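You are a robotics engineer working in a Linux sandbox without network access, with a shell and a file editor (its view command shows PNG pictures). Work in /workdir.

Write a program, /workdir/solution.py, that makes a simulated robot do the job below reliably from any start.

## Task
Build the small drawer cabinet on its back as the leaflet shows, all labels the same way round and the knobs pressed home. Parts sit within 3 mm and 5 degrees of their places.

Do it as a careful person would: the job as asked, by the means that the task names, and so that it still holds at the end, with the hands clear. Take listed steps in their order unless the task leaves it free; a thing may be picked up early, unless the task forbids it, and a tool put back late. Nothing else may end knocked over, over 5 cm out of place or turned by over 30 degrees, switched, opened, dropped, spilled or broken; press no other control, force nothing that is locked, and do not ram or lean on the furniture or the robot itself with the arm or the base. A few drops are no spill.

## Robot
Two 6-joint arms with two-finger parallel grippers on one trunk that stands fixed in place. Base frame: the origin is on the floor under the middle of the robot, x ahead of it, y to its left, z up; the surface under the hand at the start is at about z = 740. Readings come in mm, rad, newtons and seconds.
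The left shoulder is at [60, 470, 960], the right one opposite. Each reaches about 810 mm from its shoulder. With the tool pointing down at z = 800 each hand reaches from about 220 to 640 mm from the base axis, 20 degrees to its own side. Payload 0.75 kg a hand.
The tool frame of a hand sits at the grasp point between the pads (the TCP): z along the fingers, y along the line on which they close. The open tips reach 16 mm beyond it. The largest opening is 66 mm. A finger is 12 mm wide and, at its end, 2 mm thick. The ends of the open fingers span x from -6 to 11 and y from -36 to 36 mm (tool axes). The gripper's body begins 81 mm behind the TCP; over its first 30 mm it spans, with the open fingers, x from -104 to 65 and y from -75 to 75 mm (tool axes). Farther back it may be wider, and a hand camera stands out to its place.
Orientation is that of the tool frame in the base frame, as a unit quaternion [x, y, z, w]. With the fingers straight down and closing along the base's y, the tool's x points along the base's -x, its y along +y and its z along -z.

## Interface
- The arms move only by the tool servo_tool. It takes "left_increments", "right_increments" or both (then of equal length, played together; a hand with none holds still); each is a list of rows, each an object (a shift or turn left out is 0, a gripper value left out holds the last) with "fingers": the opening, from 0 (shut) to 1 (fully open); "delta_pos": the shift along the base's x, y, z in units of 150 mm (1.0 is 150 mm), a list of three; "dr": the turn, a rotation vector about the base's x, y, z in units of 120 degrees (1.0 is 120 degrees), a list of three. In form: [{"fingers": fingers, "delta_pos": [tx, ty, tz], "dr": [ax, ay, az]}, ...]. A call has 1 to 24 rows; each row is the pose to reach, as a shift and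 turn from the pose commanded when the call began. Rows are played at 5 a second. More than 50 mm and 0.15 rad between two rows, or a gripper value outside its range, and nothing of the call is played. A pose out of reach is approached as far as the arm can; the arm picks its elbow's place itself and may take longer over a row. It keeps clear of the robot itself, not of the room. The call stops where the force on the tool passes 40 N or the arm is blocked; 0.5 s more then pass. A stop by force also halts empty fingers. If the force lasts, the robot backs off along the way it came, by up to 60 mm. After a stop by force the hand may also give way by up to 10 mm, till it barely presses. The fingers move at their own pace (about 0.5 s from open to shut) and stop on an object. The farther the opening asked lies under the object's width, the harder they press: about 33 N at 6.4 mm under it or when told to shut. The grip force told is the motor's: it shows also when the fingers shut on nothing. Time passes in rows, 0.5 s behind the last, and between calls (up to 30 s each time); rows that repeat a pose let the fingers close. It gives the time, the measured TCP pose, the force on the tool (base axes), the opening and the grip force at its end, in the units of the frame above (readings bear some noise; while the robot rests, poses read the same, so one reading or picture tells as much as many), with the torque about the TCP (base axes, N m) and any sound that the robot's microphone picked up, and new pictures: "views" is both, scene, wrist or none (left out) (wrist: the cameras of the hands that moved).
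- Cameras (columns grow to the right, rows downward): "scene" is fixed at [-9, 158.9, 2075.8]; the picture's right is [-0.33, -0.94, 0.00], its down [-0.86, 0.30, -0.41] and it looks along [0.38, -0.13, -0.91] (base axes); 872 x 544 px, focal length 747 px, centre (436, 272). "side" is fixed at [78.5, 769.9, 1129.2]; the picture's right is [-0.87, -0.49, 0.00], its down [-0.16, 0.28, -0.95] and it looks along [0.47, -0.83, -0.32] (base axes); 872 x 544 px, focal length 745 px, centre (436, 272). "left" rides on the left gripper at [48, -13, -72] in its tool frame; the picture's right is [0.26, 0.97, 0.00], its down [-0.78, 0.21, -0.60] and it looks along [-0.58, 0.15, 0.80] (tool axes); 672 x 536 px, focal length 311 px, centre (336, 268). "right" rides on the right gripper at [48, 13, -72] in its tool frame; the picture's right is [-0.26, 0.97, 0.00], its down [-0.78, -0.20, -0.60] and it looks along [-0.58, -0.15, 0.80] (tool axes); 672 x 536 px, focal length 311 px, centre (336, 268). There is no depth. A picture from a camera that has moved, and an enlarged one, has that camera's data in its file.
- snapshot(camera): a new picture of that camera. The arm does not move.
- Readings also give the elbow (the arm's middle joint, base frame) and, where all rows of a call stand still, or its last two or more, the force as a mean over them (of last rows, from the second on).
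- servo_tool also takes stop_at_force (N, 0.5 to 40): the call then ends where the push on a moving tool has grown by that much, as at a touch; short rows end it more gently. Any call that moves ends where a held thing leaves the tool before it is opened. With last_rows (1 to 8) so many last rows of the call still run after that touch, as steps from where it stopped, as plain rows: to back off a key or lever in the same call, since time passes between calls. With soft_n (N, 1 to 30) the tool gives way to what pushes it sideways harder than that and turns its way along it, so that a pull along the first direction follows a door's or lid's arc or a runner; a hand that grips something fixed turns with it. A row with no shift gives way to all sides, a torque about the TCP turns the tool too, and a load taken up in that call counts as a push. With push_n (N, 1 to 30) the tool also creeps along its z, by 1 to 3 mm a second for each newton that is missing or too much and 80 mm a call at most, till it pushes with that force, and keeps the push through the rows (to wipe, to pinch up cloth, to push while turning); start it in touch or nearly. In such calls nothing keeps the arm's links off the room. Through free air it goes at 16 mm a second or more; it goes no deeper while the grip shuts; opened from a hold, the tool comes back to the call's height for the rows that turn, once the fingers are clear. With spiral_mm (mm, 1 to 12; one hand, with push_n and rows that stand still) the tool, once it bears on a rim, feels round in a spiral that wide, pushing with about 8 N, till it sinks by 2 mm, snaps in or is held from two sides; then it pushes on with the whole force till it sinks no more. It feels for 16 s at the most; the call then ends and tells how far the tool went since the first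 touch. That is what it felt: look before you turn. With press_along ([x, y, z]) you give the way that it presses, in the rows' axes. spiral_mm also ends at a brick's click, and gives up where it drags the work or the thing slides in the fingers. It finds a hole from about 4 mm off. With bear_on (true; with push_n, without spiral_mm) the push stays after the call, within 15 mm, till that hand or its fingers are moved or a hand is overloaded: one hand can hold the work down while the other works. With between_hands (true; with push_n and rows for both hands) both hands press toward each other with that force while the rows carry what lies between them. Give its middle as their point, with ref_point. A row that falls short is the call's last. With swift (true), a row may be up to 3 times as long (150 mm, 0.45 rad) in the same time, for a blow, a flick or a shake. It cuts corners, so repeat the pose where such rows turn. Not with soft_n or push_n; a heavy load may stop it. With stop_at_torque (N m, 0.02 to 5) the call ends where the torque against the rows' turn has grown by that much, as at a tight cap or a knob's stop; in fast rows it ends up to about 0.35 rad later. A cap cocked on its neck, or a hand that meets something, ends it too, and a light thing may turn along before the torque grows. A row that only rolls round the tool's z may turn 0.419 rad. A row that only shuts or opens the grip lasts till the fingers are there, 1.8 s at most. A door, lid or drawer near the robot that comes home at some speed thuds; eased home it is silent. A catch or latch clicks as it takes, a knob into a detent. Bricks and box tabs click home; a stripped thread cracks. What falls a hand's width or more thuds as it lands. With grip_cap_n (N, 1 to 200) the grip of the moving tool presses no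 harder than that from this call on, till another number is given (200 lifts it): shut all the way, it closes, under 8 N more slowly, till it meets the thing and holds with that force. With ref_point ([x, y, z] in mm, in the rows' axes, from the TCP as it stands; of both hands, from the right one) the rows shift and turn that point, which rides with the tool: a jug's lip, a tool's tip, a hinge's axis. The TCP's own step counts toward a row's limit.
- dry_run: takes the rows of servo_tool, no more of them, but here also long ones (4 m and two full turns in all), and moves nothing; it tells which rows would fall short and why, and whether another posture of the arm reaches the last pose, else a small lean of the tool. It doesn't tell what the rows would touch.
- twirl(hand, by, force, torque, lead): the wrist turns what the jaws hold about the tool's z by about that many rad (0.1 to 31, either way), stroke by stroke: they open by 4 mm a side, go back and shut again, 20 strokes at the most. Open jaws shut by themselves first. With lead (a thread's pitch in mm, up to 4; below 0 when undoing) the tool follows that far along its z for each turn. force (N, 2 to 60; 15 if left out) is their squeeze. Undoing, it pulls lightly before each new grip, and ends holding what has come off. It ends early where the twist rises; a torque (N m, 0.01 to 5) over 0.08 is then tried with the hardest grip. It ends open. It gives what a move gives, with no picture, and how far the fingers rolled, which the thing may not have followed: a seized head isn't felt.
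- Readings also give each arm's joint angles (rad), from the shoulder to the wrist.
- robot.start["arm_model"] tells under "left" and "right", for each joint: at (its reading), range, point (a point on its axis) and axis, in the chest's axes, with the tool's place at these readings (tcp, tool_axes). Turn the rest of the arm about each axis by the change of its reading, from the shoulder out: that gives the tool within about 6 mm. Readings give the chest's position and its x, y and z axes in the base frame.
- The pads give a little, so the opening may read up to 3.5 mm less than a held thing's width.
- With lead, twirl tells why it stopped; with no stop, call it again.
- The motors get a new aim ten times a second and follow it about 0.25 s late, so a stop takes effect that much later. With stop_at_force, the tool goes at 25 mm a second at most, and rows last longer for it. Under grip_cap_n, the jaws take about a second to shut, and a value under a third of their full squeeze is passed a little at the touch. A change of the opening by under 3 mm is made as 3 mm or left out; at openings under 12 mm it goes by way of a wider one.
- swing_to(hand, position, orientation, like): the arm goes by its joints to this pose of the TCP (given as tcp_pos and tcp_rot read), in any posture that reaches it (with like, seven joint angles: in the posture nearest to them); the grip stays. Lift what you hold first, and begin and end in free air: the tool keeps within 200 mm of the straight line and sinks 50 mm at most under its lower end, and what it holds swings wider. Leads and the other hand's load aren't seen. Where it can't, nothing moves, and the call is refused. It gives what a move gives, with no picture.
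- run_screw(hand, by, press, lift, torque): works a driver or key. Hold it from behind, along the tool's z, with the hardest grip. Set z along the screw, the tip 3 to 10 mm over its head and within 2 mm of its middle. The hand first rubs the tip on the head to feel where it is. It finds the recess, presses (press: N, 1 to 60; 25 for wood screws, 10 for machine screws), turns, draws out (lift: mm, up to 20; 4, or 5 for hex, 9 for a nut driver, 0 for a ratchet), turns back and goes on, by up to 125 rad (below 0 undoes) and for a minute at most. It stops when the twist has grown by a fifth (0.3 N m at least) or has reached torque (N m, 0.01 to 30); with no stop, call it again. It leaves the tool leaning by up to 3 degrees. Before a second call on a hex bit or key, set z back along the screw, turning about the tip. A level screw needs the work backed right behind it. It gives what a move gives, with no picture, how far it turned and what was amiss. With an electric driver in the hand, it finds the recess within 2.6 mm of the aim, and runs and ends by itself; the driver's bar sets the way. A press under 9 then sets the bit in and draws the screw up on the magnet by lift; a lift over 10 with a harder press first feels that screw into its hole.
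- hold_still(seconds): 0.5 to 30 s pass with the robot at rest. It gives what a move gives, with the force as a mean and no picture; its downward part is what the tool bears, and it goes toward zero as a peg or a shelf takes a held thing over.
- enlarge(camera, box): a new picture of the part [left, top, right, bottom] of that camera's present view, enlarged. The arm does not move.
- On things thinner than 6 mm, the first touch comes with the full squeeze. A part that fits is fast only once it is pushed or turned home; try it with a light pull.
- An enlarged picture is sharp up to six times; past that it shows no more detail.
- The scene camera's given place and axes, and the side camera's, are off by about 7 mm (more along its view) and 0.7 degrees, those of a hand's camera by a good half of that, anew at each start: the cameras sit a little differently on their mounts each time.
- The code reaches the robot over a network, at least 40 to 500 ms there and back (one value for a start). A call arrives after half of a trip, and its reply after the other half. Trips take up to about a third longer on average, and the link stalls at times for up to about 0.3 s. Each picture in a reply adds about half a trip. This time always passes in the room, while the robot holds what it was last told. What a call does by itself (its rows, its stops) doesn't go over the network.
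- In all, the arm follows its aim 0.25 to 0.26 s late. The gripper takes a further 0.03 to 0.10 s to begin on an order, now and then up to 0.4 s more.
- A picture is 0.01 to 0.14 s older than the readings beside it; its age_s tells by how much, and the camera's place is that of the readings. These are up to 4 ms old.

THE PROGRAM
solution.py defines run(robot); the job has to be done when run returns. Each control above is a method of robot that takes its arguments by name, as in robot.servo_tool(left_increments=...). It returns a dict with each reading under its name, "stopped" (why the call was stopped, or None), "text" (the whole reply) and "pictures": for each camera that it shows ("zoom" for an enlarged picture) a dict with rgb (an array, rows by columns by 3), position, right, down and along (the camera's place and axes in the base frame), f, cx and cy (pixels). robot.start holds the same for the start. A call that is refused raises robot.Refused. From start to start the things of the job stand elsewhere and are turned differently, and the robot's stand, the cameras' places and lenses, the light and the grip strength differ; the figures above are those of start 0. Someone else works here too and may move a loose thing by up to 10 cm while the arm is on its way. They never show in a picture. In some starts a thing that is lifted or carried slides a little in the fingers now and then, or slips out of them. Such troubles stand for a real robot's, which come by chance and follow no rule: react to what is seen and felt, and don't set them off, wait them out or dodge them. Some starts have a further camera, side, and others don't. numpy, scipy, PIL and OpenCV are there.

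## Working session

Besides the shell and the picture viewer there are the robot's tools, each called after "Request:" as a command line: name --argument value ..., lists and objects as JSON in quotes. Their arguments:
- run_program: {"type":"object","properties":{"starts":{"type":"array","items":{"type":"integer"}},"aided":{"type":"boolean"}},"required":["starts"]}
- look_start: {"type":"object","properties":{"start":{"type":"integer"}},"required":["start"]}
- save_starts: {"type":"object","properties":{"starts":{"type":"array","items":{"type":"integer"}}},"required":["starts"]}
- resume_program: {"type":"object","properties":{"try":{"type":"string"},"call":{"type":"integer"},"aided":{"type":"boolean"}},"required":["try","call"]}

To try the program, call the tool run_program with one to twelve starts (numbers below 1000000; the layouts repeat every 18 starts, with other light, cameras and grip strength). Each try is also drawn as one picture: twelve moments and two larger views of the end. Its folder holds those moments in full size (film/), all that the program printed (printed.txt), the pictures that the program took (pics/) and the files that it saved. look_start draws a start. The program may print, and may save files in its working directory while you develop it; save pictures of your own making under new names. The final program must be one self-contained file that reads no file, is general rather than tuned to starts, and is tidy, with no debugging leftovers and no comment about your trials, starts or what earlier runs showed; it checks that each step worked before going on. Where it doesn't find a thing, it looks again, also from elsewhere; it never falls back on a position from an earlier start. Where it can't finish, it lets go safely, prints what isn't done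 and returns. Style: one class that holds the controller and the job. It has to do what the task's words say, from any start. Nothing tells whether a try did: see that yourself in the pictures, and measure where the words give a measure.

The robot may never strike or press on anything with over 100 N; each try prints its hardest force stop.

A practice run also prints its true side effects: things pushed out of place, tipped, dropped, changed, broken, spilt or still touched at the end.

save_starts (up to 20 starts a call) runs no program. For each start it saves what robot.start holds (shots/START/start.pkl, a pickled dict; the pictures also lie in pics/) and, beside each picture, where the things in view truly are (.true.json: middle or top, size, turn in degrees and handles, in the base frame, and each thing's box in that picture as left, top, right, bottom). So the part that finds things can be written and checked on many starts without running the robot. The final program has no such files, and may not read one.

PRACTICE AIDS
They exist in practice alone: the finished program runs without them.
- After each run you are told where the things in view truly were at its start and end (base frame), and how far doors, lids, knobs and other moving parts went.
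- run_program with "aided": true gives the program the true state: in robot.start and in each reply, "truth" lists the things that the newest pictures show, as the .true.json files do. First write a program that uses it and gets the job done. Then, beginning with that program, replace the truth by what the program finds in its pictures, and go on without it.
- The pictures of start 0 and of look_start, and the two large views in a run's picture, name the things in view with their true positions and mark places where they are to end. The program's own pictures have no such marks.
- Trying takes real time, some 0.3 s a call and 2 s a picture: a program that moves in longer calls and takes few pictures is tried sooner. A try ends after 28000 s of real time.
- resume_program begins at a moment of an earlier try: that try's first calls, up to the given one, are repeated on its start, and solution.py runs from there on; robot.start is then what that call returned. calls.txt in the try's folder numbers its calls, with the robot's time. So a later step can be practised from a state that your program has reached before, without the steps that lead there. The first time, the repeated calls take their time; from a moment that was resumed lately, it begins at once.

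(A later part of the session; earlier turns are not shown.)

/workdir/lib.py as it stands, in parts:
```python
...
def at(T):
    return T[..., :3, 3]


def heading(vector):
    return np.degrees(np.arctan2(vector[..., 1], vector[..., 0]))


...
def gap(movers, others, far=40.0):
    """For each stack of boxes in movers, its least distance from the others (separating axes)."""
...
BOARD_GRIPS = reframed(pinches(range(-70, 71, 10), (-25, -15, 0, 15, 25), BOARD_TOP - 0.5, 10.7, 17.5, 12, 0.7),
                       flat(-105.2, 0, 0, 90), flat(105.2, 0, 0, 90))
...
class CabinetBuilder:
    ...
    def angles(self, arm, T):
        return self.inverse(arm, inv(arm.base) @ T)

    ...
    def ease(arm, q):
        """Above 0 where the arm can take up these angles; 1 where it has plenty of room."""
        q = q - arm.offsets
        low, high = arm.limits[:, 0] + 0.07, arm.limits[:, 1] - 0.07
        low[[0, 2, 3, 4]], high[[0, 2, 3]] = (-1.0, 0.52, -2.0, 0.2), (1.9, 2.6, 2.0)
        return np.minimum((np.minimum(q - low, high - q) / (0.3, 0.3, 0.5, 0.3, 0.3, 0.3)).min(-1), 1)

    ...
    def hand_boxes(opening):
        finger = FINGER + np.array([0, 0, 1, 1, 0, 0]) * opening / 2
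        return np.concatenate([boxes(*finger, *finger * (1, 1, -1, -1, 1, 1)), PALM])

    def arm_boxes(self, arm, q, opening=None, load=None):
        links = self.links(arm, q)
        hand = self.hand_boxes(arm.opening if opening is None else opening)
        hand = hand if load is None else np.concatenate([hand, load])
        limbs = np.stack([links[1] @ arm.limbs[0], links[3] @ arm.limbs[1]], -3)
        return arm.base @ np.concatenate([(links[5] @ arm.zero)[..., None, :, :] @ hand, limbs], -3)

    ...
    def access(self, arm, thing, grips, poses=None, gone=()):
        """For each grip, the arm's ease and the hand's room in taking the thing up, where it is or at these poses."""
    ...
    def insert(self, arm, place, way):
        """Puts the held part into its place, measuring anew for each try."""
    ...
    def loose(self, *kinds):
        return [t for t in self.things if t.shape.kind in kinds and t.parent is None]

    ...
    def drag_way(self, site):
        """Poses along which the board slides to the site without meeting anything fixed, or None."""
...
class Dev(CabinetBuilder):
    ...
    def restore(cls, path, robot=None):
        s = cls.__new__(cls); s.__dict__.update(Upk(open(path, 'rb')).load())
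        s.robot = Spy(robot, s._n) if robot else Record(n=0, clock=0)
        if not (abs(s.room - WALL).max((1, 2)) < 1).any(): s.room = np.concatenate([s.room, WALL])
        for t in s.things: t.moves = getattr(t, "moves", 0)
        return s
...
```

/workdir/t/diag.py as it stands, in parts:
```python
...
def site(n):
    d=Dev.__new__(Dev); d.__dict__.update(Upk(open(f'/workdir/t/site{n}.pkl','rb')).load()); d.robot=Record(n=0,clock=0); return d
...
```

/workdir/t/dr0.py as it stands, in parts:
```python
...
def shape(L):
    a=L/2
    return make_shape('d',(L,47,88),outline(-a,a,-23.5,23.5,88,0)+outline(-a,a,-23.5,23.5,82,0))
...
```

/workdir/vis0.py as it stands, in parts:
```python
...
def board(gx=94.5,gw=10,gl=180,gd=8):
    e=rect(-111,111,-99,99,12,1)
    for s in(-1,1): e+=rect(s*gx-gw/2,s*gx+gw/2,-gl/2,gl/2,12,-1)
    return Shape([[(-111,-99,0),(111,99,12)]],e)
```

Request:
run_program --starts '[5,7,9,11,16,32]' --aided true

```text
start 5: the program ran to its end; ended at 582 s after 191 calls; force stops 0; side effects: none; picture: runs/046_start5/film.png
truly, at the start (base frame, mm): grooved back board middle [421.0, -13.0, 746.0], turned -90.0 degrees; housed side panel middle [443.0, 342.0, 796.0], turned -5.0 degrees; housed side panel middle [431.0, 199.0, 796.0], turned -5.0 degrees; slotted panel middle [434.0, 235.0, 792.0], turned -5.0 degrees; short upright middle [440.0, 306.0, 792.0], turned -5.0 degrees; plain panel middle [446.0, 378.0, 792.0], turned -5.0 degrees; plain panel middle [437.0, 271.0, 792.0], turned -5.0 degrees; plain panel middle [428.0, 163.0, 792.0], turned -5.0 degrees; red drawer box middle [496.0, -295.0, 796.0], turned 0.0 degrees; yellow drawer box middle [374.0, -210.0, 796.0], turned 180.0 degrees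; green drawer box middle [340.0, -293.0, 796.0], turned -82.0 degrees; blue drawer box middle [496.0, -210.0, 796.0], turned 0.0 degrees; wide drawer box middle [435.0, -380.0, 796.0], turned 0.0 degrees; wooden knob middle [370.0, -161.0, 753.0], turned 76.0 degrees; wooden knob middle [291.0, -123.0, 748.0], turned 65.0 degrees; wooden knob middle [282.0, -295.0, 758.0], turned 90.0 degrees
truly, at the end (base frame, mm): grooved back board middle [421.0, -13.0, 746.0], turned -90.0 degrees; housed side panel middle [443.0, 342.0, 796.0], turned -5.0 degrees; housed side panel middle [431.0, 199.0, 796.0], turned -5.0 degrees; slotted panel middle [434.0, 235.0, 792.0], turned -5.0 degrees; short upright middle [440.0, 306.0, 792.0], turned -5.0 degrees; plain panel middle [446.0, 378.0, 792.0], turned -5.0 degrees; plain panel middle [437.0, 271.0, 792.0], turned -5.0 degrees; plain panel middle [428.0, 163.0, 792.0], turned -5.0 degrees; red drawer box middle [496.0, -295.0, 796.0], turned 0.0 degrees; yellow drawer box middle [374.0, -210.0, 796.0], turned 180.0 degrees; green drawer box middle [340.0, -293.0, 796.0], turned -82.0 degrees; blue drawer box middle [496.0, -210.0, 796.0], turned 0.0 degrees; wide drawer box middle [435.0, -380.0, 796.0], turned 0.0 degrees; wooden knob middle [370.0, -161.0, 753.0], turned 76.0 degrees; wooden knob middle [440.0, -480.0, 748.0], turned -151.0 degrees; wooden knob middle [282.0, -295.0, 758.0], turned 90.0 degrees
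Setback: no way to take hold of the board.
Setback: no way to take hold of the board.
Setback: no way to take hold of the board.
Setback: no way to take hold of the board.
Setback: no way to take hold of the board.
Setback: no way to take hold of the board.
Stopped: no way to take hold of the board.
done 0 of 17; calls 191 cpu 176

start 7: the program ran to its end; ended at 2744 s after 1155 calls; force stops 1, the hardest at 40 N; side effects: none; picture: runs/046_start7/film.png
truly, at the start (base frame, mm): grooved back board middle [472.0, 8.0, 746.0], turned -91.0 degrees; housed side panel middle [502.0, 344.0, 796.0], turned -6.0 degrees; housed side panel middle [486.0, 201.0, 796.0], turned -6.0 degrees; slotted panel middle [490.0, 237.0, 792.0], turned -6.0 degrees; short upright middle [498.0, 308.0, 792.0], turned -6.0 degrees; plain panel middle [506.0, 380.0, 792.0], turned -6.0 degrees; plain panel middle [494.0, 273.0, 792.0], turned -6.0 degrees; plain panel middle [482.0, 165.0, 792.0], turned -6.0 degrees; red drawer box middle [578.0, -304.0, 796.0], turned 16.0 degrees; yellow drawer box middle [405.0, -208.0, 796.0], turned -104.0 degrees; green drawer box middle [395.0, -354.0, 796.0], turned -80.0 degrees; blue drawer box middle [546.0, -210.0, 796.0], turned 0.0 degrees; wide drawer box middle [540.0, -399.0, 796.0], turned -16.0 degrees; wooden knob middle [332.0, -195.0, 758.0], turned 90.0 degrees; wooden knob middle [326.0, -72.0, 748.0], turned -141.0 degrees; wooden knob middle [332.0, -295.0, 758.0], turned 90.0 degrees
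truly, at the end (base frame, mm): grooved back board middle [366.0, 35.0, 746.0], turned -103.0 degrees; housed side panel middle [388.0, 129.0, 792.0], turned 167.0 degrees; housed side panel middle [344.0, -58.0, 792.0], turned -13.0 degrees; slotted panel middle [393.0, 30.0, 796.0], turned 77.0 degrees; short upright middle [393.0, 30.0, 796.0], turned 166.0 degrees; plain panel middle [287.0, 54.0, 796.0], turned 77.0 degrees; plain panel middle [340.0, 41.0, 796.0], turned 77.0 degrees; plain panel middle [445.0, 16.0, 796.0], turned -103.0 degrees; red drawer box middle [430.0, 69.0, 796.0], turned -103.0 degrees; yellow drawer box middle [408.0, -23.0, 796.0], turned -103.0 degrees; green drawer box middle [377.0, 82.0, 796.0], turned -103.0 degrees; blue drawer box middle [356.0, -10.0, 796.0], turned -104.0 degrees; wide drawer box middle [314.0, 48.0, 796.0], turned -103.0 degrees; wooden knob middle [314.0, 48.0, 846.0], turned 64.0 degrees; wooden knob middle [494.0, -294.0, 761.0], turned 5.0 degrees; wooden knob middle [377.0, 82.0, 846.0], turned -140.0 degrees
Setback: something is in the left hand's way.
Setback: no green drawer can be taken up.
Setback: the right arm was stopped: stopped in row 7 (right hand): the held thing left the tool; the commanded pose is now the measured one.
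Setback: the green drawer is not where it was.
In pressing a knob, the right arm was stopped: stopped in row 4 (right hand): the force on the tool passed its limit at 40 N (the readings are from after the stop); the commanded pose is now the measured one.
Setback: the knob does not sit in its place.
Setback: something is in the right hand's way.
Setback: the knob does not sit in its place.
Setback: no knob can be taken up.
Setback: no knob can be taken up.
Setback: no knob can be taken up.
Stopped: no knob can be taken up.
done 14 of 17; calls 1155 cpu 211

start 9: the program ran to its end; ended at 431 s after 146 calls; force stops 0; side effects: none; picture: runs/046_start9/film.png
truly, at the start (base frame, mm): grooved back board middle [513.0, -6.0, 746.0], turned 92.0 degrees; housed side panel middle [481.0, 348.0, 796.0], turned 8.0 degrees; housed side panel middle [502.0, 205.0, 796.0], turned 8.0 degrees; slotted panel middle [497.0, 241.0, 792.0], turned 8.0 degrees; short upright middle [486.0, 312.0, 792.0], turned 8.0 degrees; plain panel middle [476.0, 383.0, 792.0], turned 8.0 degrees; plain panel middle [492.0, 276.0, 792.0], turned 8.0 degrees; plain panel middle [507.0, 170.0, 792.0], turned 8.0 degrees; red drawer box middle [635.0, -284.0, 792.0], turned -18.0 degrees; yellow drawer box middle [398.0, -170.0, 796.0], turned 1.0 degrees; green drawer box middle [407.0, -397.0, 796.0], turned 31.0 degrees; blue drawer box middle [546.0, -210.0, 796.0], turned 0.0 degrees; wide drawer box middle [562.0, -398.0, 796.0], turned -8.0 degrees; wooden knob middle [332.0, -195.0, 758.0], turned 90.0 degrees; wooden knob middle [332.0, -245.0, 758.0], turned 90.0 degrees; wooden knob middle [332.0, -295.0, 758.0], turned 90.0 degrees
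truly, at the end (base frame, mm): grooved back board middle [513.0, -6.0, 746.0], turned 92.0 degrees; housed side panel middle [481.0, 348.0, 796.0], turned 8.0 degrees; housed side panel middle [502.0, 205.0, 796.0], turned 8.0 degrees; slotted panel middle [497.0, 241.0, 792.0], turned 8.0 degrees; short upright middle [486.0, 312.0, 792.0], turned 8.0 degrees; plain panel middle [476.0, 383.0, 792.0], turned 8.0 degrees; plain panel middle [492.0, 276.0, 792.0], turned 8.0 degrees; plain panel middle [507.0, 170.0, 792.0], turned 8.0 degrees; red drawer box middle [635.0, -284.0, 792.0], turned -18.0 degrees; yellow drawer box middle [398.0, -170.0, 796.0], turned 1.0 degrees; green drawer box middle [407.0, -397.0, 796.0], turned 31.0 degrees; blue drawer box middle [546.0, -210.0, 796.0], turned 0.0 degrees; wide drawer box middle [562.0, -398.0, 796.0], turned -8.0 degrees; wooden knob middle [332.0, -195.0, 758.0], turned 90.0 degrees; wooden knob middle [332.0, -245.0, 758.0], turned 90.0 degrees; wooden knob middle [332.0, -295.0, 758.0], turned 90.0 degrees
Setback: no way to take hold of the board.
Setback: no way to take hold of the board.
Setback: no way to take hold of the board.
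Setback: no way to take hold of the board.
Setback: no way to take hold of the board.
Setback: no way to take hold of the board.
Stopped: no way to take hold of the board.
done 0 of 17; calls 146 cpu 167

start 11: the program ran to its end; ended at 989 s after 329 calls; force stops 0; side effects: none; picture: runs/046_start11/film.png
truly, at the start (base frame, mm): grooved back board middle [509.0, 6.0, 746.0], turned -84.0 degrees; housed side panel middle [514.0, 347.0, 796.0], turned 1.0 degrees; housed side panel middle [517.0, 203.0, 796.0], turned 1.0 degrees; slotted panel middle [516.0, 239.0, 792.0], turned 1.0 degrees; short upright middle [514.0, 311.0, 792.0], turned 1.0 degrees; plain panel middle [513.0, 383.0, 792.0], turned 1.0 degrees; plain panel middle [515.0, 275.0, 792.0], turned 1.0 degrees; plain panel middle [517.0, 168.0, 792.0], turned 1.0 degrees; red drawer box middle [593.0, -309.0, 796.0], turned -6.0 degrees; yellow drawer box middle [481.0, -212.0, 796.0], turned 174.0 degrees; green drawer box middle [472.0, -296.0, 796.0], turned -6.0 degrees; blue drawer box middle [602.0, -224.0, 796.0], turned -6.0 degrees; wide drawer box middle [524.0, -387.0, 796.0], turned -6.0 degrees; wooden knob middle [391.0, -187.0, 758.0], turned 84.0 degrees; wooden knob middle [386.0, -237.0, 758.0], turned 84.0 degrees; wooden knob middle [380.0, -287.0, 758.0], turned 84.0 degrees
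truly, at the end (base frame, mm): grooved back board middle [388.0, 16.0, 746.0], turned -102.0 degrees; housed side panel middle [408.0, 112.0, 792.0], turned 168.0 degrees; housed side panel middle [368.0, -82.0, 792.0], turned -12.0 degrees; slotted panel middle [516.0, 239.0, 792.0], turned 1.0 degrees; short upright middle [514.0, 311.0, 792.0], turned 1.0 degrees; plain panel middle [311.0, 32.0, 801.0], turned -104.0 degrees; plain panel middle [515.0, 275.0, 792.0], turned 1.0 degrees; plain panel middle [467.0, -1.0, 796.0], turned -102.0 degrees; red drawer box middle [593.0, -309.0, 796.0], turned -6.0 degrees; yellow drawer box middle [481.0, -212.0, 796.0], turned 174.0 degrees; green drawer box middle [472.0, -296.0, 796.0], turned -6.0 degrees; blue drawer box middle [602.0, -224.0, 796.0], turned -6.0 degrees; wide drawer box middle [524.0, -387.0, 796.0], turned -6.0 degrees; wooden knob middle [391.0, -187.0, 758.0], turned 84.0 degrees; wooden knob middle [386.0, -237.0, 758.0], turned 84.0 degrees; wooden knob middle [380.0, -287.0, 758.0], turned 84.0 degrees
Setback: the left arm was stopped: stopped in row 6 (left hand): the held thing left the tool; the commanded pose is now the measured one.
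Setback: the plain panel is not where it was.
Setback: the fingers missed the plain panel.
Setback: the plain panel is not where it was.
Setback: the plain panel is not where it was.
Setback: the plain panel is not where it was.
Stopped: the plain panel is not where it was.
done 3 of 17; calls 329 cpu 176

start 16: the program ran to its end; ended at 803 s after 329 calls; force stops 0; side effects: chest side is still touched; picture: runs/046_start16/film.png
truly, at the start (base frame, mm): grooved back board middle [466.0, -13.0, 746.0], turned 108.0 degrees; housed side panel middle [420.0, 347.0, 796.0], turned 0.0 degrees; housed side panel middle [420.0, 203.0, 796.0], turned 0.0 degrees; slotted panel middle [420.0, 239.0, 792.0], turned 0.0 degrees; short upright middle [420.0, 311.0, 792.0], turned 0.0 degrees; plain panel middle [420.0, 383.0, 792.0], turned 0.0 degrees; plain panel middle [420.0, 275.0, 792.0], turned 0.0 degrees; plain panel middle [420.0, 167.0, 792.0], turned 0.0 degrees; red drawer box middle [581.0, -311.0, 792.0], turned -179.0 degrees; yellow drawer box middle [374.0, -210.0, 796.0], turned 180.0 degrees; green drawer box middle [431.0, -297.0, 796.0], turned -44.0 degrees; blue drawer box middle [496.0, -210.0, 796.0], turned 0.0 degrees; wide drawer box middle [435.0, -380.0, 796.0], turned 0.0 degrees; wooden knob middle [282.0, -195.0, 758.0], turned 90.0 degrees; wooden knob middle [282.0, -245.0, 758.0], turned 90.0 degrees; wooden knob middle [282.0, -295.0, 758.0], turned 90.0 degrees
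truly, at the end (base frame, mm): grooved back board middle [293.0, -2.0, 746.0], turned 91.0 degrees; housed side panel middle [420.0, 347.0, 796.0], turned 0.0 degrees; housed side panel middle [280.0, 402.0, 966.0], turned -180.0 degrees; slotted panel middle [420.0, 239.0, 792.0], turned 0.0 degrees; short upright middle [420.0, 311.0, 792.0], turned 0.0 degrees; plain panel middle [420.0, 383.0, 792.0], turned 0.0 degrees; plain panel middle [420.0, 275.0, 792.0], turned 0.0 degrees; plain panel middle [420.0, 167.0, 792.0], turned 0.0 degrees; red drawer box middle [581.0, -311.0, 792.0], turned -179.0 degrees; yellow drawer box middle [374.0, -210.0, 796.0], turned 180.0 degrees; green drawer box middle [431.0, -297.0, 796.0], turned -44.0 degrees; blue drawer box middle [496.0, -210.0, 796.0], turned 0.0 degrees; wide drawer box middle [435.0, -380.0, 796.0], turned 0.0 degrees; wooden knob middle [282.0, -195.0, 758.0], turned 90.0 degrees; wooden knob middle [282.0, -245.0, 758.0], turned 90.0 degrees; wooden knob middle [282.0, -295.0, 758.0], turned 90.0 degrees
Setback: the side does not go in.
Setback: the cabinet is not where it was.
Setback: out of the left arm's reach.
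Setback: out of the left arm's reach.
Setback: out of the left arm's reach.
Setback: out of the left arm's reach.
Stopped: out of the left arm's reach.
done 0 of 17; calls 329 cpu 62

start 32: the program ran to its end; ended at 1906 s after 751 calls; force stops 0; side effects: none; picture: runs/046_start32/film.png
truly, at the start (base frame, mm): grooved back board middle [521.0, -64.0, 746.0], turned 84.0 degrees; housed side panel middle [499.0, 298.0, 796.0], turned -1.0 degrees; housed side panel middle [497.0, 154.0, 796.0], turned -1.0 degrees; slotted panel middle [498.0, 190.0, 792.0], turned -1.0 degrees; short upright middle [499.0, 262.0, 792.0], turned -1.0 degrees; plain panel middle [500.0, 334.0, 792.0], turned -1.0 degrees; plain panel middle [498.0, 226.0, 792.0], turned -1.0 degrees; plain panel middle [497.0, 118.0, 792.0], turned -1.0 degrees; red drawer box middle [691.0, -333.0, 763.0], turned 134.0 degrees; yellow drawer box middle [427.0, -266.0, 796.0], turned -178.0 degrees; green drawer box middle [430.0, -351.0, 796.0], turned 2.0 degrees; blue drawer box middle [560.0, -273.0, 796.0], turned 108.0 degrees; wide drawer box middle [473.0, -437.0, 796.0], turned 15.0 degrees; wooden knob middle [334.0, -254.0, 758.0], turned 92.0 degrees; wooden knob middle [336.0, -304.0, 758.0], turned 92.0 degrees; wooden knob middle [338.0, -354.0, 758.0], turned 92.0 degrees
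truly, at the end (base frame, mm): grooved back board middle [334.0, -11.0, 746.0], turned 69.0 degrees; housed side panel middle [369.0, 78.0, 792.0], turned 159.0 degrees; housed side panel middle [299.0, -101.0, 792.0], turned -21.0 degrees; slotted panel middle [359.0, -22.0, 796.0], turned -111.0 degrees; short upright middle [359.0, -22.0, 796.0], turned -22.0 degrees; plain panel middle [258.0, 18.0, 796.0], turned -111.0 degrees; plain panel middle [309.0, -2.0, 796.0], turned 69.0 degrees; plain panel middle [409.0, -41.0, 796.0], turned -111.0 degrees; red drawer box middle [401.0, 11.0, 796.0], turned -111.0 degrees; yellow drawer box middle [367.0, -76.0, 796.0], turned -111.0 degrees; green drawer box middle [351.0, 33.0, 796.0], turned -111.0 degrees; blue drawer box middle [317.0, -56.0, 796.0], turned -111.0 degrees; wide drawer box middle [283.0, 8.0, 796.0], turned -111.0 degrees; wooden knob middle [283.0, 8.0, 846.0], turned 131.0 degrees; wooden knob middle [351.0, 33.0, 846.0], turned -139.0 degrees; wooden knob middle [317.0, -56.0, 846.0], turned -20.0 degrees
done 17 of 17; calls 751 cpu 118
```

```bash
cd /workdir; for s in 5 9; do echo == $s; head -14 runs/046_start$s/log.txt | cut -c1-220; done; echo == 16; cut -c1-200 runs/046_start16/log.txt; echo == 11; cut -c1-200 runs/046_start11/log.txt | tail -42
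```

```text
== 5
[51 t=147] calibrated 16 [True, True] [425. -12. 740.] 91.0
[51 t=147] CK cal
[75 t=231]   refit knob True 0.89 [-0.  -0.2 -0.1 -0.3 -0.   0.1]
[78 t=241]   refit knob True 0.87 [ 0.3  3.5  0.9 10.3  0.  -3.1]
[78 t=241] loose: blu(500,-209,1.0) red(500,-294,1.0) gre(345,-292,1.0) yel(378,-209,1.0) wid(440,-379,1.0) kno(286,-395,1.0) kno(286,-345,1.0) kno(286,-294,1.0) kno(299,-111,0.3) kno(379,-170,0.3)
[78 t=241] CK board
[78 t=241] take knob right merit 3.1 lean 0 [ 299. -111.  744.] for -
[80 t=258]   refit knob True 0.87 [ 0.1  0.6  0.3  0.3  0.  -0.1]
[84 t=265]   taken: open 16.5 moved [ 0.5  0.8  0.5  0.3  0.  -0.1]
[85 t=267] set down [ 449. -491.  744.] [0.   0.96 0.29]
[91 t=284] board False [425. -12. 740.] -89.0 site [310.  14. 740.] -90.0
[91 t=284] CK board
[91 t=284] CK RECOVER
[110 t=345]   refit knob True 0.91 [ 0.1 -0.6  0.4 -1.8 -0.   0.5]
== 9
[48 t=136] calibrated 16 [True, True] [514.  -2. 740.] 92.0
[48 t=136] CK cal
[70 t=178] loose: blu(549,-205,1.0) red(631,-279,1.0) gre(411,-393,1.0) yel(401,-167,1.0) wid(566,-394,1.0) kno(336,-392,1.0) kno(335,-342,1.0) kno(335,-291,1.0) kno(335,-242,1.0) kno(334,-192,1.0)
[70 t=178] CK board
[70 t=178] CK RECOVER
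[84 t=226] loose: blu(548,-206,1.0) red(630,-279,1.0) gre(412,-394,1.0) yel(401,-167,1.0) wid(566,-394,1.0) kno(335,-394,1.0) kno(335,-343,1.0) kno(334,-292,1.0) kno(334,-242,1.0) kno(334,-192,1.0)
[84 t=226] CK board
[84 t=226] CK RECOVER
[98 t=269] loose: blu(549,-206,1.0) red(630,-279,1.0) gre(412,-393,1.0) yel(401,-168,1.0) wid(566,-394,1.0) kno(335,-393,1.0) kno(334,-342,1.0) kno(334,-291,1.0) kno(333,-241,1.0) kno(333,-190,1.0)
[98 t=269] CK board
[98 t=269] CK RECOVER
[112 t=310] loose: blu(549,-206,1.0) red(630,-279,1.0) gre(411,-393,1.0) yel(401,-167,1.0) wid(566,-394,1.0) kno(334,-393,1.0) kno(335,-343,1.0) kno(334,-292,1.0) kno(334,-242,1.0) kno(333,-191,1.0)
[112 t=310] CK board
[112 t=310] CK RECOVER
== 16
[53 t=161] calibrated 16 [True, True] [471. -14. 740.] 108.0
[53 t=161] CK cal
[73 t=199] loose: blu(499,-212,1.0) red(574,-313,1.0) gre(434,-298,1.0) yel(378,-211,1.0) wid(438,-382,1.0) kno(284,-396,1.0) kno(284,-346,1.0) kno(284,-295,1.0) kno(285,-246,1.0) kno(285,-196,1.0)
[73 t=199] CK board
[73 t=199] take board left merit 0.8 lean 0 [471. -14. 740.] for -
[76 t=236]   refit board True 1.0 [ 0.2 -0.6 -0.7  0.  -0.  -0. ]
[82 t=246]   taken: open 10.5 moved [-0.4 -0.1 -1.   0.   0.1  0.2]
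[91 t=266] board False [310.  13. 740.] -89.0 site [310.  14. 740.] -90.0
[91 t=266] CK board
[91 t=266] board True [310.  13. 740.] -89.0 site [310.  14. 740.] -90.0
[91 t=266] CK 0 done
[91 t=266] take side left merit 1.6 lean 25 [425. 202. 747.] for [96.  0.  4.]
[93 t=270]   refit side True 0.76 [ 0.5  0.1  0.1 -0.1 -0.1  0.1]
[96 t=276]   taken: open 8.2 moved [ 1.5 -0.1  0.5 -0.2 -0.3  0.5]
[107 t=298]   watch: board [ 0. -0. -0. -0.  0.  0.] held [ 0.1  0.7 -0.2  0.4 -0.1 -0.3] 0.89 793
[116 t=323]   lead_in False [-7.8 -2.5 -0.2  0.1  0.6 -0.8]
[126 t=341]   watch: board [ 2.3 -0.   0.1  0.  -0.  -0.5] held [ 6.2  0.3  0.1  0.4 -0.6  0.1] 0.9 770
[135 t=366]   lead_in False [-7.5 -1.7 -0.4  0.3  0.1 -1.1]
[145 t=382]   watch: board [ 1.3  2.1  0.1  0.  -0.  -0.5] held [-4.6  0.1  0.6 -0.  -0.  -0.1] 0.95 765
[154 t=407]   lead_in False [-9.9 -3.6  3.  -0.3  0.3 -0.5]
[164 t=425]   watch: board [ 1.2  2.   0.2  0.  -0.   0.1] held [ 2.8 -0.6  2.3  0.4 -2.4  0.5] 0.81 800
[172 t=449]   lead_in False [-8.  -5.4  3.7 -0.5  0.3 -0.6]
[182 t=466]   watch: board [ 1.6 -0.   0.1  0.  -0.  -0.1] held [ 5.5  0.8  0.6 -0.6 -2.9 -0.4] 0.92 769
[190 t=487]   lead_in False [-7.7 -6.   3.  -0.7  0.2 -0.5]
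[201 t=507]   watch: board [ 1.9  0.4  0.  -0.  -0.   0.2] held [-0.2  0.1  2.1 -0.1 -3.  -0.2] 0.8 774
[209 t=530]   lead_in False [-7.6 -4.7  4.2 -0.5 -0.1 -0.6]
[210 t=533] CK RECOVER
[222 t=556]   watch: board [ 0.6 -0.9  0.1 -0.   0.   0.1] held [ 7.3 -0.8  0.6  0.1 -2.6  0.6] 0.56 731
[231 t=581]   lead_in False [-7.9 -4.2  3.3 -0.3  0.  -0.6]
[242 t=601]   watch: board [ 1.1 -0.1  0.   0.   0.  -0. ] held [ 1.6 -1.6  2.9 -0.2 -3.1 -0.8] 0.6 719
[251 t=627]   lead_in False [-10.   -6.    4.7  -0.5   0.4  -0.7]
[255 t=634] CK RECOVER
[267 t=657]   watch: board [ 4.1  1.3  0.1 -0.  -0.   0.6] held [ 9.6  1.3  0.7 -1.2 -2.9  0.2] 0.8 709
[272 t=670] CK RECOVER
[284 t=695]   watch: board [ 0.2 -0.4  0.  -0.  -0.   0.1] held [ 5.   0.1 -1.5  1.   0.9 -0. ] 0.64 725
[291 t=714] CK RECOVER
[302 t=732]   watch: board [ 3.  -1.1  0.2  0.  -0.  -0.3] held [-10.9   0.4  -0.3   0.6   2.8   0.3] 0.8 757
[307 t=749] CK RECOVER
[320 t=772]   watch: board [ 0.8  1.5 -0.1  0.  -0.  -0.1] held [-3.   0.3 -1.6 -0.   2.3  0.2] 0.73 756
== 11
[163 t=467]   watch: board [ 1.7 -1.5 -0.4 -0.   0.1  0.6] held [0.5 0.4 0.2 0.3 0.2 0.1] 0.83 689
[173 t=508]   latch_in False [ 0.8  3.5  9.7  0.4 -0.9  0.6]
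[185 t=538]   watch: board [-2.2  0.6 -0.  -0.  -0.  -0.2] held [ 1.  -0.2 -0.1 -0.1 -1.2  0.1] 0.88 760
[194 t=577]   latch_in True [ 1.7 -0.4  0.6 -0.1 -0.2 -0.2]
[198 t=584]   misplaced 3.0 0.96 160 [ 0.4 -0.2 -1.9  0.1 -0.6 -0.1]
[204 t=593]   misplaced 1.1 0.96 669 [-0.4 -0.4 -0.1 -0.2 -0.3  0. ]
[204 t=593] CK 3 done
[204 t=593] take plain panel left merit 2.3 lean 0 [505. 383. 747.] for [  0. -81.  12.]
[206 t=599]   refit plain panel True 1.0 [ 0.5 -0.7  0.1 -0.2 -0.   0. ]
[209 t=606]   taken: open 5.0 moved [ 0.3 -0.4 -0.5 -0.   0.1 -0.1]
[221 t=632]   watch: board [-0.  -0.4  0.8  0.   0.  -0. ] held [  0.3   0.8 -17.4   0.5  -0.2   0.1] 0.91 959
[230] STOPPED stopped in row 6 (left hand): the held thing left the tool; the commanded pose is now the measured one
[230 t=668] CK RECOVER
[250 t=710] loose: blu(594,-225,1.0) red(586,-310,1.0) gre(464,-297,1.0) yel(473,-212,1.0) wid(517,-388,1.0) kno(362,-386,1.0) kno(367,-336,1.0) kno(373,-288,1.0) kno(379,-238,1.0) kno(384,-188,1.0)
[250 t=710] CK 3 done
[250 t=710] take plain panel left merit 2.3 lean 0 [302.  30. 829.] for [  0. -81.  12.]
[252 t=738]   refit plain panel False 0.59 [0. 0. 0. 0. 0. 0.]
[252 t=738]   taken: open 65.5 moved [0. 0. 0. 0. 0. 0.]
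[252 t=738] CK RECOVER
[269 t=772] loose: blu(595,-225,1.0) red(586,-309,1.0) gre(465,-297,1.0) yel(473,-212,1.0) wid(517,-388,1.0) kno(362,-386,1.0) kno(367,-336,1.0) kno(372,-286,1.0) kno(378,-238,1.0) kno(383,-188,1.0)
[269 t=772] CK 3 done
[269 t=772] take plain panel left merit 2.3 lean 0 [302.  30. 829.] for [  0. -81.  12.]
[271 t=798]   refit plain panel True 0.61 [ 0.2  3.7  2.1 -1.  -0.  -2.9]
[274 t=806]   taken: open 0.0 moved [ 0.2  3.7  2.1 -1.  -0.  -2.9]
[274 t=806] CK RECOVER
[291 t=840] loose: blu(594,-225,1.0) red(586,-309,1.0) gre(465,-297,1.0) yel(473,-212,1.0) wid(517,-388,1.0) kno(362,-386,1.0) kno(367,-336,1.0) kno(373,-288,1.0) kno(379,-238,1.0) kno(384,-187,1.0)
[291 t=840] CK 3 done
[291 t=840] take plain panel left merit 2.3 lean 1 [306.  29. 831.] for [  0. -81.  12.]
[293 t=868]   refit plain panel False 0.53 [0. 0. 0. 0. 0. 0.]
[293 t=868]   taken: open 66.0 moved [0. 0. 0. 0. 0. 0.]
[293 t=868] CK RECOVER
[308 t=898] loose: blu(595,-225,1.0) red(586,-309,1.0) gre(465,-297,1.0) yel(473,-212,1.0) wid(517,-388,1.0) kno(362,-386,1.0) kno(368,-336,1.0) kno(372,-286,1.0) kno(378,-238,1.0) kno(383,-187,1.0)
[308 t=898] CK 3 done
[308 t=898] take plain panel left merit 2.3 lean 1 [306.  29. 831.] for [  0. -81.  12.]
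[310 t=926]   refit plain panel False 0.5 [0. 0. 0. 0. 0. 0.]
[310 t=926]   taken: open 66.0 moved [0. 0. 0. 0. 0. 0.]
[310 t=926] CK RECOVER
[325 t=953] loose: blu(595,-225,1.0) red(586,-309,1.0) gre(465,-297,1.0) yel(474,-212,1.0) wid(517,-388,1.0) kno(361,-386,1.0) kno(367,-337,1.0) kno(372,-287,1.0) kno(377,-237,1.0) kno(382,-186,1.0)
[325 t=953] CK 3 done
[325 t=953] take plain panel left merit 2.3 lean 1 [306.  29. 831.] for [  0. -81.  12.]
[327 t=980]   refit plain panel False 0.51 [0. 0. 0. 0. 0. 0.]
[327 t=980]   taken: open 66.0 moved [0. 0. 0. 0. 0. 0.]
```

```bash
cd /workdir && grep -v "misplaced\|CK [0-9]" runs/046_start7/log.txt | cut -c1-190 | tail -112
```

```text
[589 t=1478]   refit knob False 0.35 [0. 0. 0. 0. 0. 0.]
[591 t=1483]   refit knob False 0.0 [0. 0. 0. 0. 0. 0.]
[591 t=1483] loose: gre(417,-227,1.0) kno(331,-399,1.0) kno(333,-350,1.0) kno(333,-299,1.0) kno(333,-199,1.0)
[591 t=1483] take green drawer right merit 4.8 lean 0 [ 417. -227.  751.] for -
[593 t=1494]   refit drawer True 0.97 [ 0.3  0.1 -0.  -0.   0.2  0. ]
[596 t=1500]   taken: open 46.5 moved [-0.1  1.  -1.1  0.1  0.1  0.1]
[598 t=1502] set down [ 437. -300.  752.] [0. 0. 1.]
[604 t=1520] take green drawer right merit 4.8 lean 0 [ 437. -300.  752.] for -
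[606 t=1526]   refit drawer True 0.97 [ 2.5  0.3 -0.8 -0.1 -0.1  0.1]
[609 t=1533]   taken: open 46.5 moved [ 2.8 -0.1 -1.2 -0.1 -0.1  0. ]
[611 t=1535] set down [ 437. -300.  752.] [0. 0. 1.]
[616 t=1546] take green drawer right merit 4.8 lean 0 [ 437. -300.  752.] for -
[619 t=1559]   refit drawer True 1.0 [ 2.7  1.4 -1.  -0.1 -0.3 -0.3]
[623 t=1566]   taken: open 46.5 moved [ 2.7  1.2 -1.4 -0.2 -0.3 -0.2]
[625 t=1568] set down [ 437. -315.  752.] [0. 0. 1.]
[630 t=1583] take green drawer right merit 4.8 lean 0 [ 437. -315.  752.] for -
[633 t=1595]   refit drawer True 0.98 [-0.4  0.6 -1.2 -0.   0.1 -0.1]
[636 t=1601]   taken: open 46.5 moved [-1.1  2.4 -1.4  0.2  0.4 -0.1]
[637] STOPPED stopped in row 7 (right hand): the held thing left the tool; the commanded pose is now the measured one
[637 t=1604] CK RECOVER
[654 t=1628] loose: gre(437,-324,1.0) kno(330,-400,1.0) kno(332,-350,1.0) kno(332,-300,1.0) kno(333,-199,1.0)
[654 t=1628] take green drawer right merit 4.8 lean 0 [ 437. -324.  751.] for -
[657 t=1649]   refit drawer True 1.0 [ 0.  -0.4  0.1 -0.   0.1  0.1]
[660 t=1656]   taken: open 46.5 moved [-0.1 -0.3 -0.  -0.   0.1  0.1]
[662 t=1658] set down [ 437. -300.  752.] [0. 0. 1.]
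[667 t=1670] take green drawer right merit 4.8 lean 0 [ 437. -300.  752.] for -
[669 t=1677]   refit drawer True 0.72 [-3.7 -0.1  2.2 -0.   1.5  0.2]
[672 t=1683]   taken: open 46.5 moved [-3.4  0.3  1.9  0.1  1.4  0.3]
[674 t=1686] set down [ 437. -300.  752.] [0. 0. 1.]
[679 t=1698] take green drawer right merit 4.8 lean 0 [ 437. -300.  752.] for -
[681 t=1705]   refit drawer True 0.99 [-7.5 -1.5 -0.9  0.1  0.1 -0.4]
[684 t=1711]   taken: open 46.5 moved [-7.6 -2.4 -1.3  0.1  0.1 -0.5]
[686 t=1714] set down [ 437. -300.  752.] [0. 0. 1.]
[691 t=1726] take green drawer right merit 4.8 lean 0 [ 437. -300.  752.] for -
[694 t=1739]   refit drawer False 0.59 [0. 0. 0. 0. 0. 0.]
[694 t=1739]   taken: open 65.5 moved [0. 0. 0. 0. 0. 0.]
[694 t=1739] CK RECOVER
[710 t=1770]   refit knob False 0.0 [0. 0. 0. 0. 0. 0.]
[710 t=1770] loose: gre(454,-303,1.0) kno(333,-399,1.0) kno(333,-349,1.0) kno(333,-299,1.0) kno(333,-198,1.0)
[710 t=1770] take green drawer right merit 4.8 lean 13 [ 454. -303.  761.] for -
[712 t=1778]   refit drawer True 0.98 [-0.2 -0.4 -0.7 -0.1 -0.  -0. ]
[715 t=1784]   taken: open 46.5 moved [-0.1 -1.  -1.2 -0.2 -0.  -0.1]
[717 t=1787] set down [ 437. -315.  752.] [0. 0. 1.]
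[722 t=1801] take green drawer right merit 4.8 lean 0 [ 437. -315.  752.] for -
[724 t=1808]   refit drawer True 1.0 [-3.5  1.4 -0.7 -0.   0.6  0.1]
[729 t=1816]   taken: open 46.5 moved [-3.9  0.5 -1.3 -0.1  0.6  0.3]
[731 t=1819] set down [ 437. -300.  752.] [0. 0. 1.]
[736 t=1833] take green drawer right merit 4.8 lean 0 [ 437. -300.  752.] for -
[739 t=1846]   refit drawer True 1.0 [ 0.9 -0.1 -1.1 -0.1 -0.   0.3]
[742 t=1852]   taken: open 46.5 moved [ 0.9 -0.5 -1.5 -0.2 -0.   0.3]
[744 t=1855] set down [ 437. -300.  752.] [0. 0. 1.]
[749 t=1866] take green drawer right merit 4.8 lean 0 [ 437. -300.  752.] for -
[751 t=1873]   refit drawer True 1.0 [ 1.3  0.3 -1.1 -0.1 -0.2  0.1]
[754 t=1879]   taken: open 46.5 moved [ 1.6  0.2 -1.4 -0.1 -0.3  0.1]
[756 t=1882] set down [ 437. -300.  752.] [0. 0. 1.]
[762 t=1899] take green drawer right merit 0.2 lean 10 [ 437. -300.  752.] for [-47.   0.  12.]
[765 t=1907]   refit drawer True 0.99 [-0.7 -1.  -0.7  0.  -0.  -0.1]
[768 t=1913]   taken: open 46.2 moved [-1.  -2.2 -1.1 -0.1  0.  -0.4]
[773 t=1926]   watch: board [ 0.2 -0.7 -2.1 -0.2 -0.3 -0.4] held [ 0.7 -0.1  0.5  0.3 -0.2  0.2] 0.95 97
[781 t=1953]   lead_in False [-4.5 -6.9 87.6 -0.5  1.   0.3]
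[785 t=1960]   watch: board [-0.9  0.  -0.3 -0.  -0.1  0.1] held [ 0.5  0.1 -0.1  0.1 -0.4 -0. ] 0.95 97
[795 t=1992]   lead_in True [-1.6 -1.1 15.2 -0.2  0.4  0.2]
[805 t=2005] take knob right merit 1.9 lean 15 [ 333. -198.  746.] for [  0. -54.  94.]
[808 t=2016]   refit knob True 0.72 [-0.2  1.2  0.   0.   0.   0. ]
[814 t=2026]   taken: open 17.5 moved [-2.6  0.7  0.1 -0.2  0.3  0.1]
[826 t=2047]   watch: board [-0.2  0.5 -0.8  0.4  0.1  0.3] held [ 0.6  0.6  1.4 -1.3  1.9 -0. ] 0.22 292
[836 t=2074]   lead_in False [ 3.5  0.7  4.6  0.3 -0.2 -0.3]
[847 t=2093]   watch: board [-0.   0.3  0.1  0.  -0.1 -0.1] held [-0.5 -1.7  1.8  6.5  1.2 -0. ] 0.76 241
[856 t=2117]   lead_in True [ 0.5  0.9  1.6  0.2 -0.1 -0. ]
[865 t=2135]   press True
[865 t=2135] take knob right merit 1.5 lean 30 [ 333. -299.  746.] for [-47.   0.  94.]
[868 t=2144]   refit knob True 0.78 [0.5 0.7 0.  0.  0.  0. ]
[872 t=2151]   taken: open 16.5 moved [ 0.2  0.1 -0.1 -0.1 -0.   0.2]
[884 t=2175]   watch: board [ 1.1  0.7 -0.2 -0.3 -0.   0.2] held [-0.9  1.6  1.3  0.8  0.3 -0. ] 0.79 254
[893 t=2199]   lead_in True [-0.4  0.1  2.2 -0.2 -0.1 -0.1]
[905 t=2222]   press True
[905 t=2222] take knob right merit 2.0 lean 0 [ 333. -349.  746.] for [47.  0. 94.]
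[907 t=2227]   refit knob True 0.76 [-0.5 -0.3  0.   0.   0.   0. ]
[911 t=2235]   taken: open 16.5 moved [-0.4 -0.5 -0.3 -0.2 -0.2  0. ]
[923 t=2255]   watch: board [-1.2 -1.   0.2 -0.1  0.  -0.5] held [-0.2 -0.7 -0.7 -0.2 -0.2  0. ] 0.95 193
[931 t=2277]   lead_in False [-2.2 -0.6  5.3  0.3 -0.   0.3]
[944 t=2302]   watch: board [-1.6 -0.9  1.4  0.   0.   0.1] held [ 1.6  1.8 -2.2  3.1 -4.1 -0. ] 0.61 194
[953 t=2330]   lead_in False [-2.  -2.4  4.5  0.1  0.2  0.4]
[965 t=2351]   watch: board [-0.2  0.1  0.3 -0.   0.   0.2] held [ 1.6  1.5  0.3  1.8 -0.9  0. ] 0.32 193
[975 t=2381]   lead_in True [-4.4 -2.6 -0.8  0.1  0.1  0.1]
[990] STOPPED stopped in row 4 (right hand): the force on the tool passed its limit at 40 N (the readings are from after the stop); the commanded pose is now the measured one
[1001 t=2420]   press False
[1001 t=2420] CK RECOVER
[1018 t=2452]   refit knob False 0.0 [0. 0. 0. 0. 0. 0.]
[1021 t=2462]   refit knob False 0.46 [0. 0. 0. 0. 0. 0.]
[1024 t=2474]   refit knob False 0.4 [0. 0. 0. 0. 0. 0.]
[1024 t=2474] loose: kno(331,-400,1.0)
[1024 t=2474] take knob right merit 2.0 lean 15 [ 331. -400.  746.] for [47.  0. 94.]
[1027 t=2485]   refit knob True 0.73 [0.4 0.2 0.  0.  0.  0. ]
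[1030 t=2491]   taken: open 16.5 moved [ 0.6  0.3 -0.4  0.1 -0.1 -0.1]
[1042 t=2513]   watch: board [-0.7 -1.2  0.4  0.1 -0.1 -0.1] held [ 0.5  1.4  0.7  0.5 -0.2  0. ] 0.83 205
[1046 t=2522] CK RECOVER
[1059 t=2549]   watch: board [-0.2 -0.2  0.  -0.  -0.1  0. ] held [-2.2 -1.5  1.1  6.  -2.1  0. ] 0.29 270
[1072 t=2576]   lead_in True [ 3.7  4.  -5.9  0.6 -0.6 -0.1]
[1095 t=2616]   press False
[1095 t=2616] CK RECOVER
[1110 t=2644] loose:
[1110 t=2644] CK RECOVER
[1127 t=2678]   refit knob False 0.4 [0. 0. 0. 0. 0. 0.]
[1130 t=2687]   refit knob False 0.48 [0. 0. 0. 0. 0. 0.]
[1132 t=2689]   refit knob False 0.46 [0. 0. 0. 0. 0. 0.]
[1132 t=2689] loose:
[1132 t=2689] CK RECOVER
[1149 t=2722]   refit knob False 0.41 [0. 0. 0. 0. 0. 0.]
[1151 t=2727]   refit knob False 0.43 [0. 0. 0. 0. 0. 0.]
[1154 t=2738]   refit knob False 0.46 [0. 0. 0. 0. 0. 0.]
[1154 t=2738] loose:
```

```bash
cd /workdir && cat > t/b1.py <<'EOF'
import sys; sys.path.insert(0,'/workdir')
from lib import *
for f in 'runs/046_start5/ck_0091.pkl','runs/046_start9/ck_0084.pkl':
    d=Dev.restore(f); print(f,at(d.board.local).round(),heading(d.board.local[:3,0]).round(),'site',at(d.site).round(),heading(d.site[:3,0]).round(),'edge',d.table_edge)
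    print([(t.name,at(t.local).round()[:2]) for t in d.loose('rack','tray','leaflet')], d.unexplored[:,:3,3])
    way=d.drag_way(d.site)
    for arm in d.arms:
        e,r=d.access(arm,d.board,BOARD_GRIPS); G=BOARD_GRIPS
        starts=d.board.local@G.poses; ease=d.ease(arm,d.angles(arm,starts))
        print(arm.name,(e>0).sum(),'reach',(ease>0).sum(),'room max',r.max().round(1))
        hand=d.hand_boxes(G.opening)
        for t in d.things:
            if t is d.board: continue
            g=gap(d.arm_boxes(arm,d.angles(arm,starts),G.opening),t.local@t.shape.hull)
            n=len(g)//2
            if (g<2).any(): print('   ',t.name,at(t.local).round()[:2],(g[:n]<2).sum(),(g[n:]<2).sum(),'of',n)
EOF
python t/b1.py; grep -h "lead_in True" runs/0[34]*/log.txt | awk '{$1="";$2="";print}' | grep -v " 1[0-9]\.[0-9] " | head -50 | cut -c1-60 | paste - - -
```

```text
runs/046_start5/ck_0091.pkl [425. -12. 740.] -89.0 site [310.  14. 740.] -90.0 edge 204.0
[('rack', array([438., 271.])), ('leaflet', array([627.,  73.])), ('tray', array([ 415., -294.]))] [[784.13 550.   802.5 ]]
left 1 reach 126 room max 2.7
    rack [438. 271.] 3 0 of 150
    plain panel [430. 164.] 149 0 of 150
    side [433. 200.] 4 0 of 150
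right 0 reach 132 room max 0.0
    plain panel [430. 164.] 7 0 of 150
    blue drawer [ 500. -209.] 0 71 of 150
    yellow drawer [ 378. -209.] 0 96 of 150
runs/046_start9/ck_0084.pkl [515.  -2. 740.] -88.0 site [370.  14. 740.] -100.0 edge 252.0
[('rack', array([491., 280.])), ('leaflet', array([713., -21.])), ('tray', array([ 464., -291.]))] [[810.51 550.   802.5 ]]
left 0 reach 83 room max 0.0
    rack [491. 280.] 27 0 of 150
    plain panel [507. 174.] 150 0 of 150
    side [502. 209.] 26 0 of 150
    yellow drawer [ 401. -167.] 0 2 of 150
right 2 reach 79 room max 4.8
    tray [ 464. -291.] 0 10 of 150
    blue drawer [ 548. -206.] 0 115 of 150
    yellow drawer [ 401. -167.] 0 38 of 150
  lead_in True [ 0.6 -1.9 0.5 -0.1 -0.1 0.2]	  lead_in True [ 0.8 2. 0.2 0. -0.4 0. ]	  lead_in True [-3. -2.3 -0.3 0. 0.3 -0.3]
  lead_in True [ 0.1 0.4 -0.2 -0.2 0.2 0.1]	  lead_in True [-2.4 -2.4 -0.1 -0.2 0.2 -0.1]	  lead_in True [-0.6 0. -0.1 0. 0.3 -0. ]
  lead_in True [ 0.6 -0.7 0.1 0.3 -0.3 -0.4]	  lead_in True [-3.5 -3.3 0.1 -0.4 0.3 -0.4]	  lead_in True [ 0.9 0.5 0.4 0.1 -0.1 0. ]
  lead_in True [1.8 1.1 1. 0.2 0. 0.3]	  lead_in True [-2.9 -4.2 0.5 -0.4 0.3 -0.3]	  lead_in True [-0.4 1.6 -0.7 -0.1 0.3 -0.2]
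  lead_in True [-0.2 0. 0.3 0.3 0.1 0.2]	  lead_in True [-6.6 -2.3 1.5 0.1 0.2 0.6]	  lead_in True [-2.3 -1.8 0.4 0.2 -0. -0.5]
  lead_in True [ 2.1 2.4 0. 0.2 -0.1 -0.2]	  lead_in True [-1.9 -2.5 0.7 -0.1 -0.1 -0.2]	  lead_in True [-0.1 1.2 -0.9 -0.2 0.3 -0.2]
  lead_in True [-0.2 -0.7 -0. -0.1 -0. -0.2]	  lead_in True [ 1. 0.8 1.1 0.2 -0.5 0.1]	  lead_in True [-1.1 -2.1 1.1 -0.2 -0. -0.1]
  lead_in True [-0.5 1.3 1.8 0. 0.4 -0. ]	  lead_in True [-0.3 0.6 1.4 0.2 0.3 -0.4]	  lead_in True [ 0.6 -0.7 0.8 -0.3 -0.5 -0.6]
  lead_in True [-3.2 -4.7 0.4 -0.5 0.1 -0.5]	  lead_in True [ 1.7 1.5 0.1 0.1 -0. 0.1]	  lead_in True [-1.6 -2.8 0.1 -0.1 0.6 0.5]
  lead_in True [ 0.5 0.9 1.6 0.2 -0.1 -0. ]	  lead_in True [-0.4 0.1 2.2 -0.2 -0.1 -0.1]	  lead_in True [-4.4 -2.6 -0.8 0.1 0.1 0.1]
  lead_in True [ 3.7 4. -5.9 0.6 -0.6 -0.1]		
```

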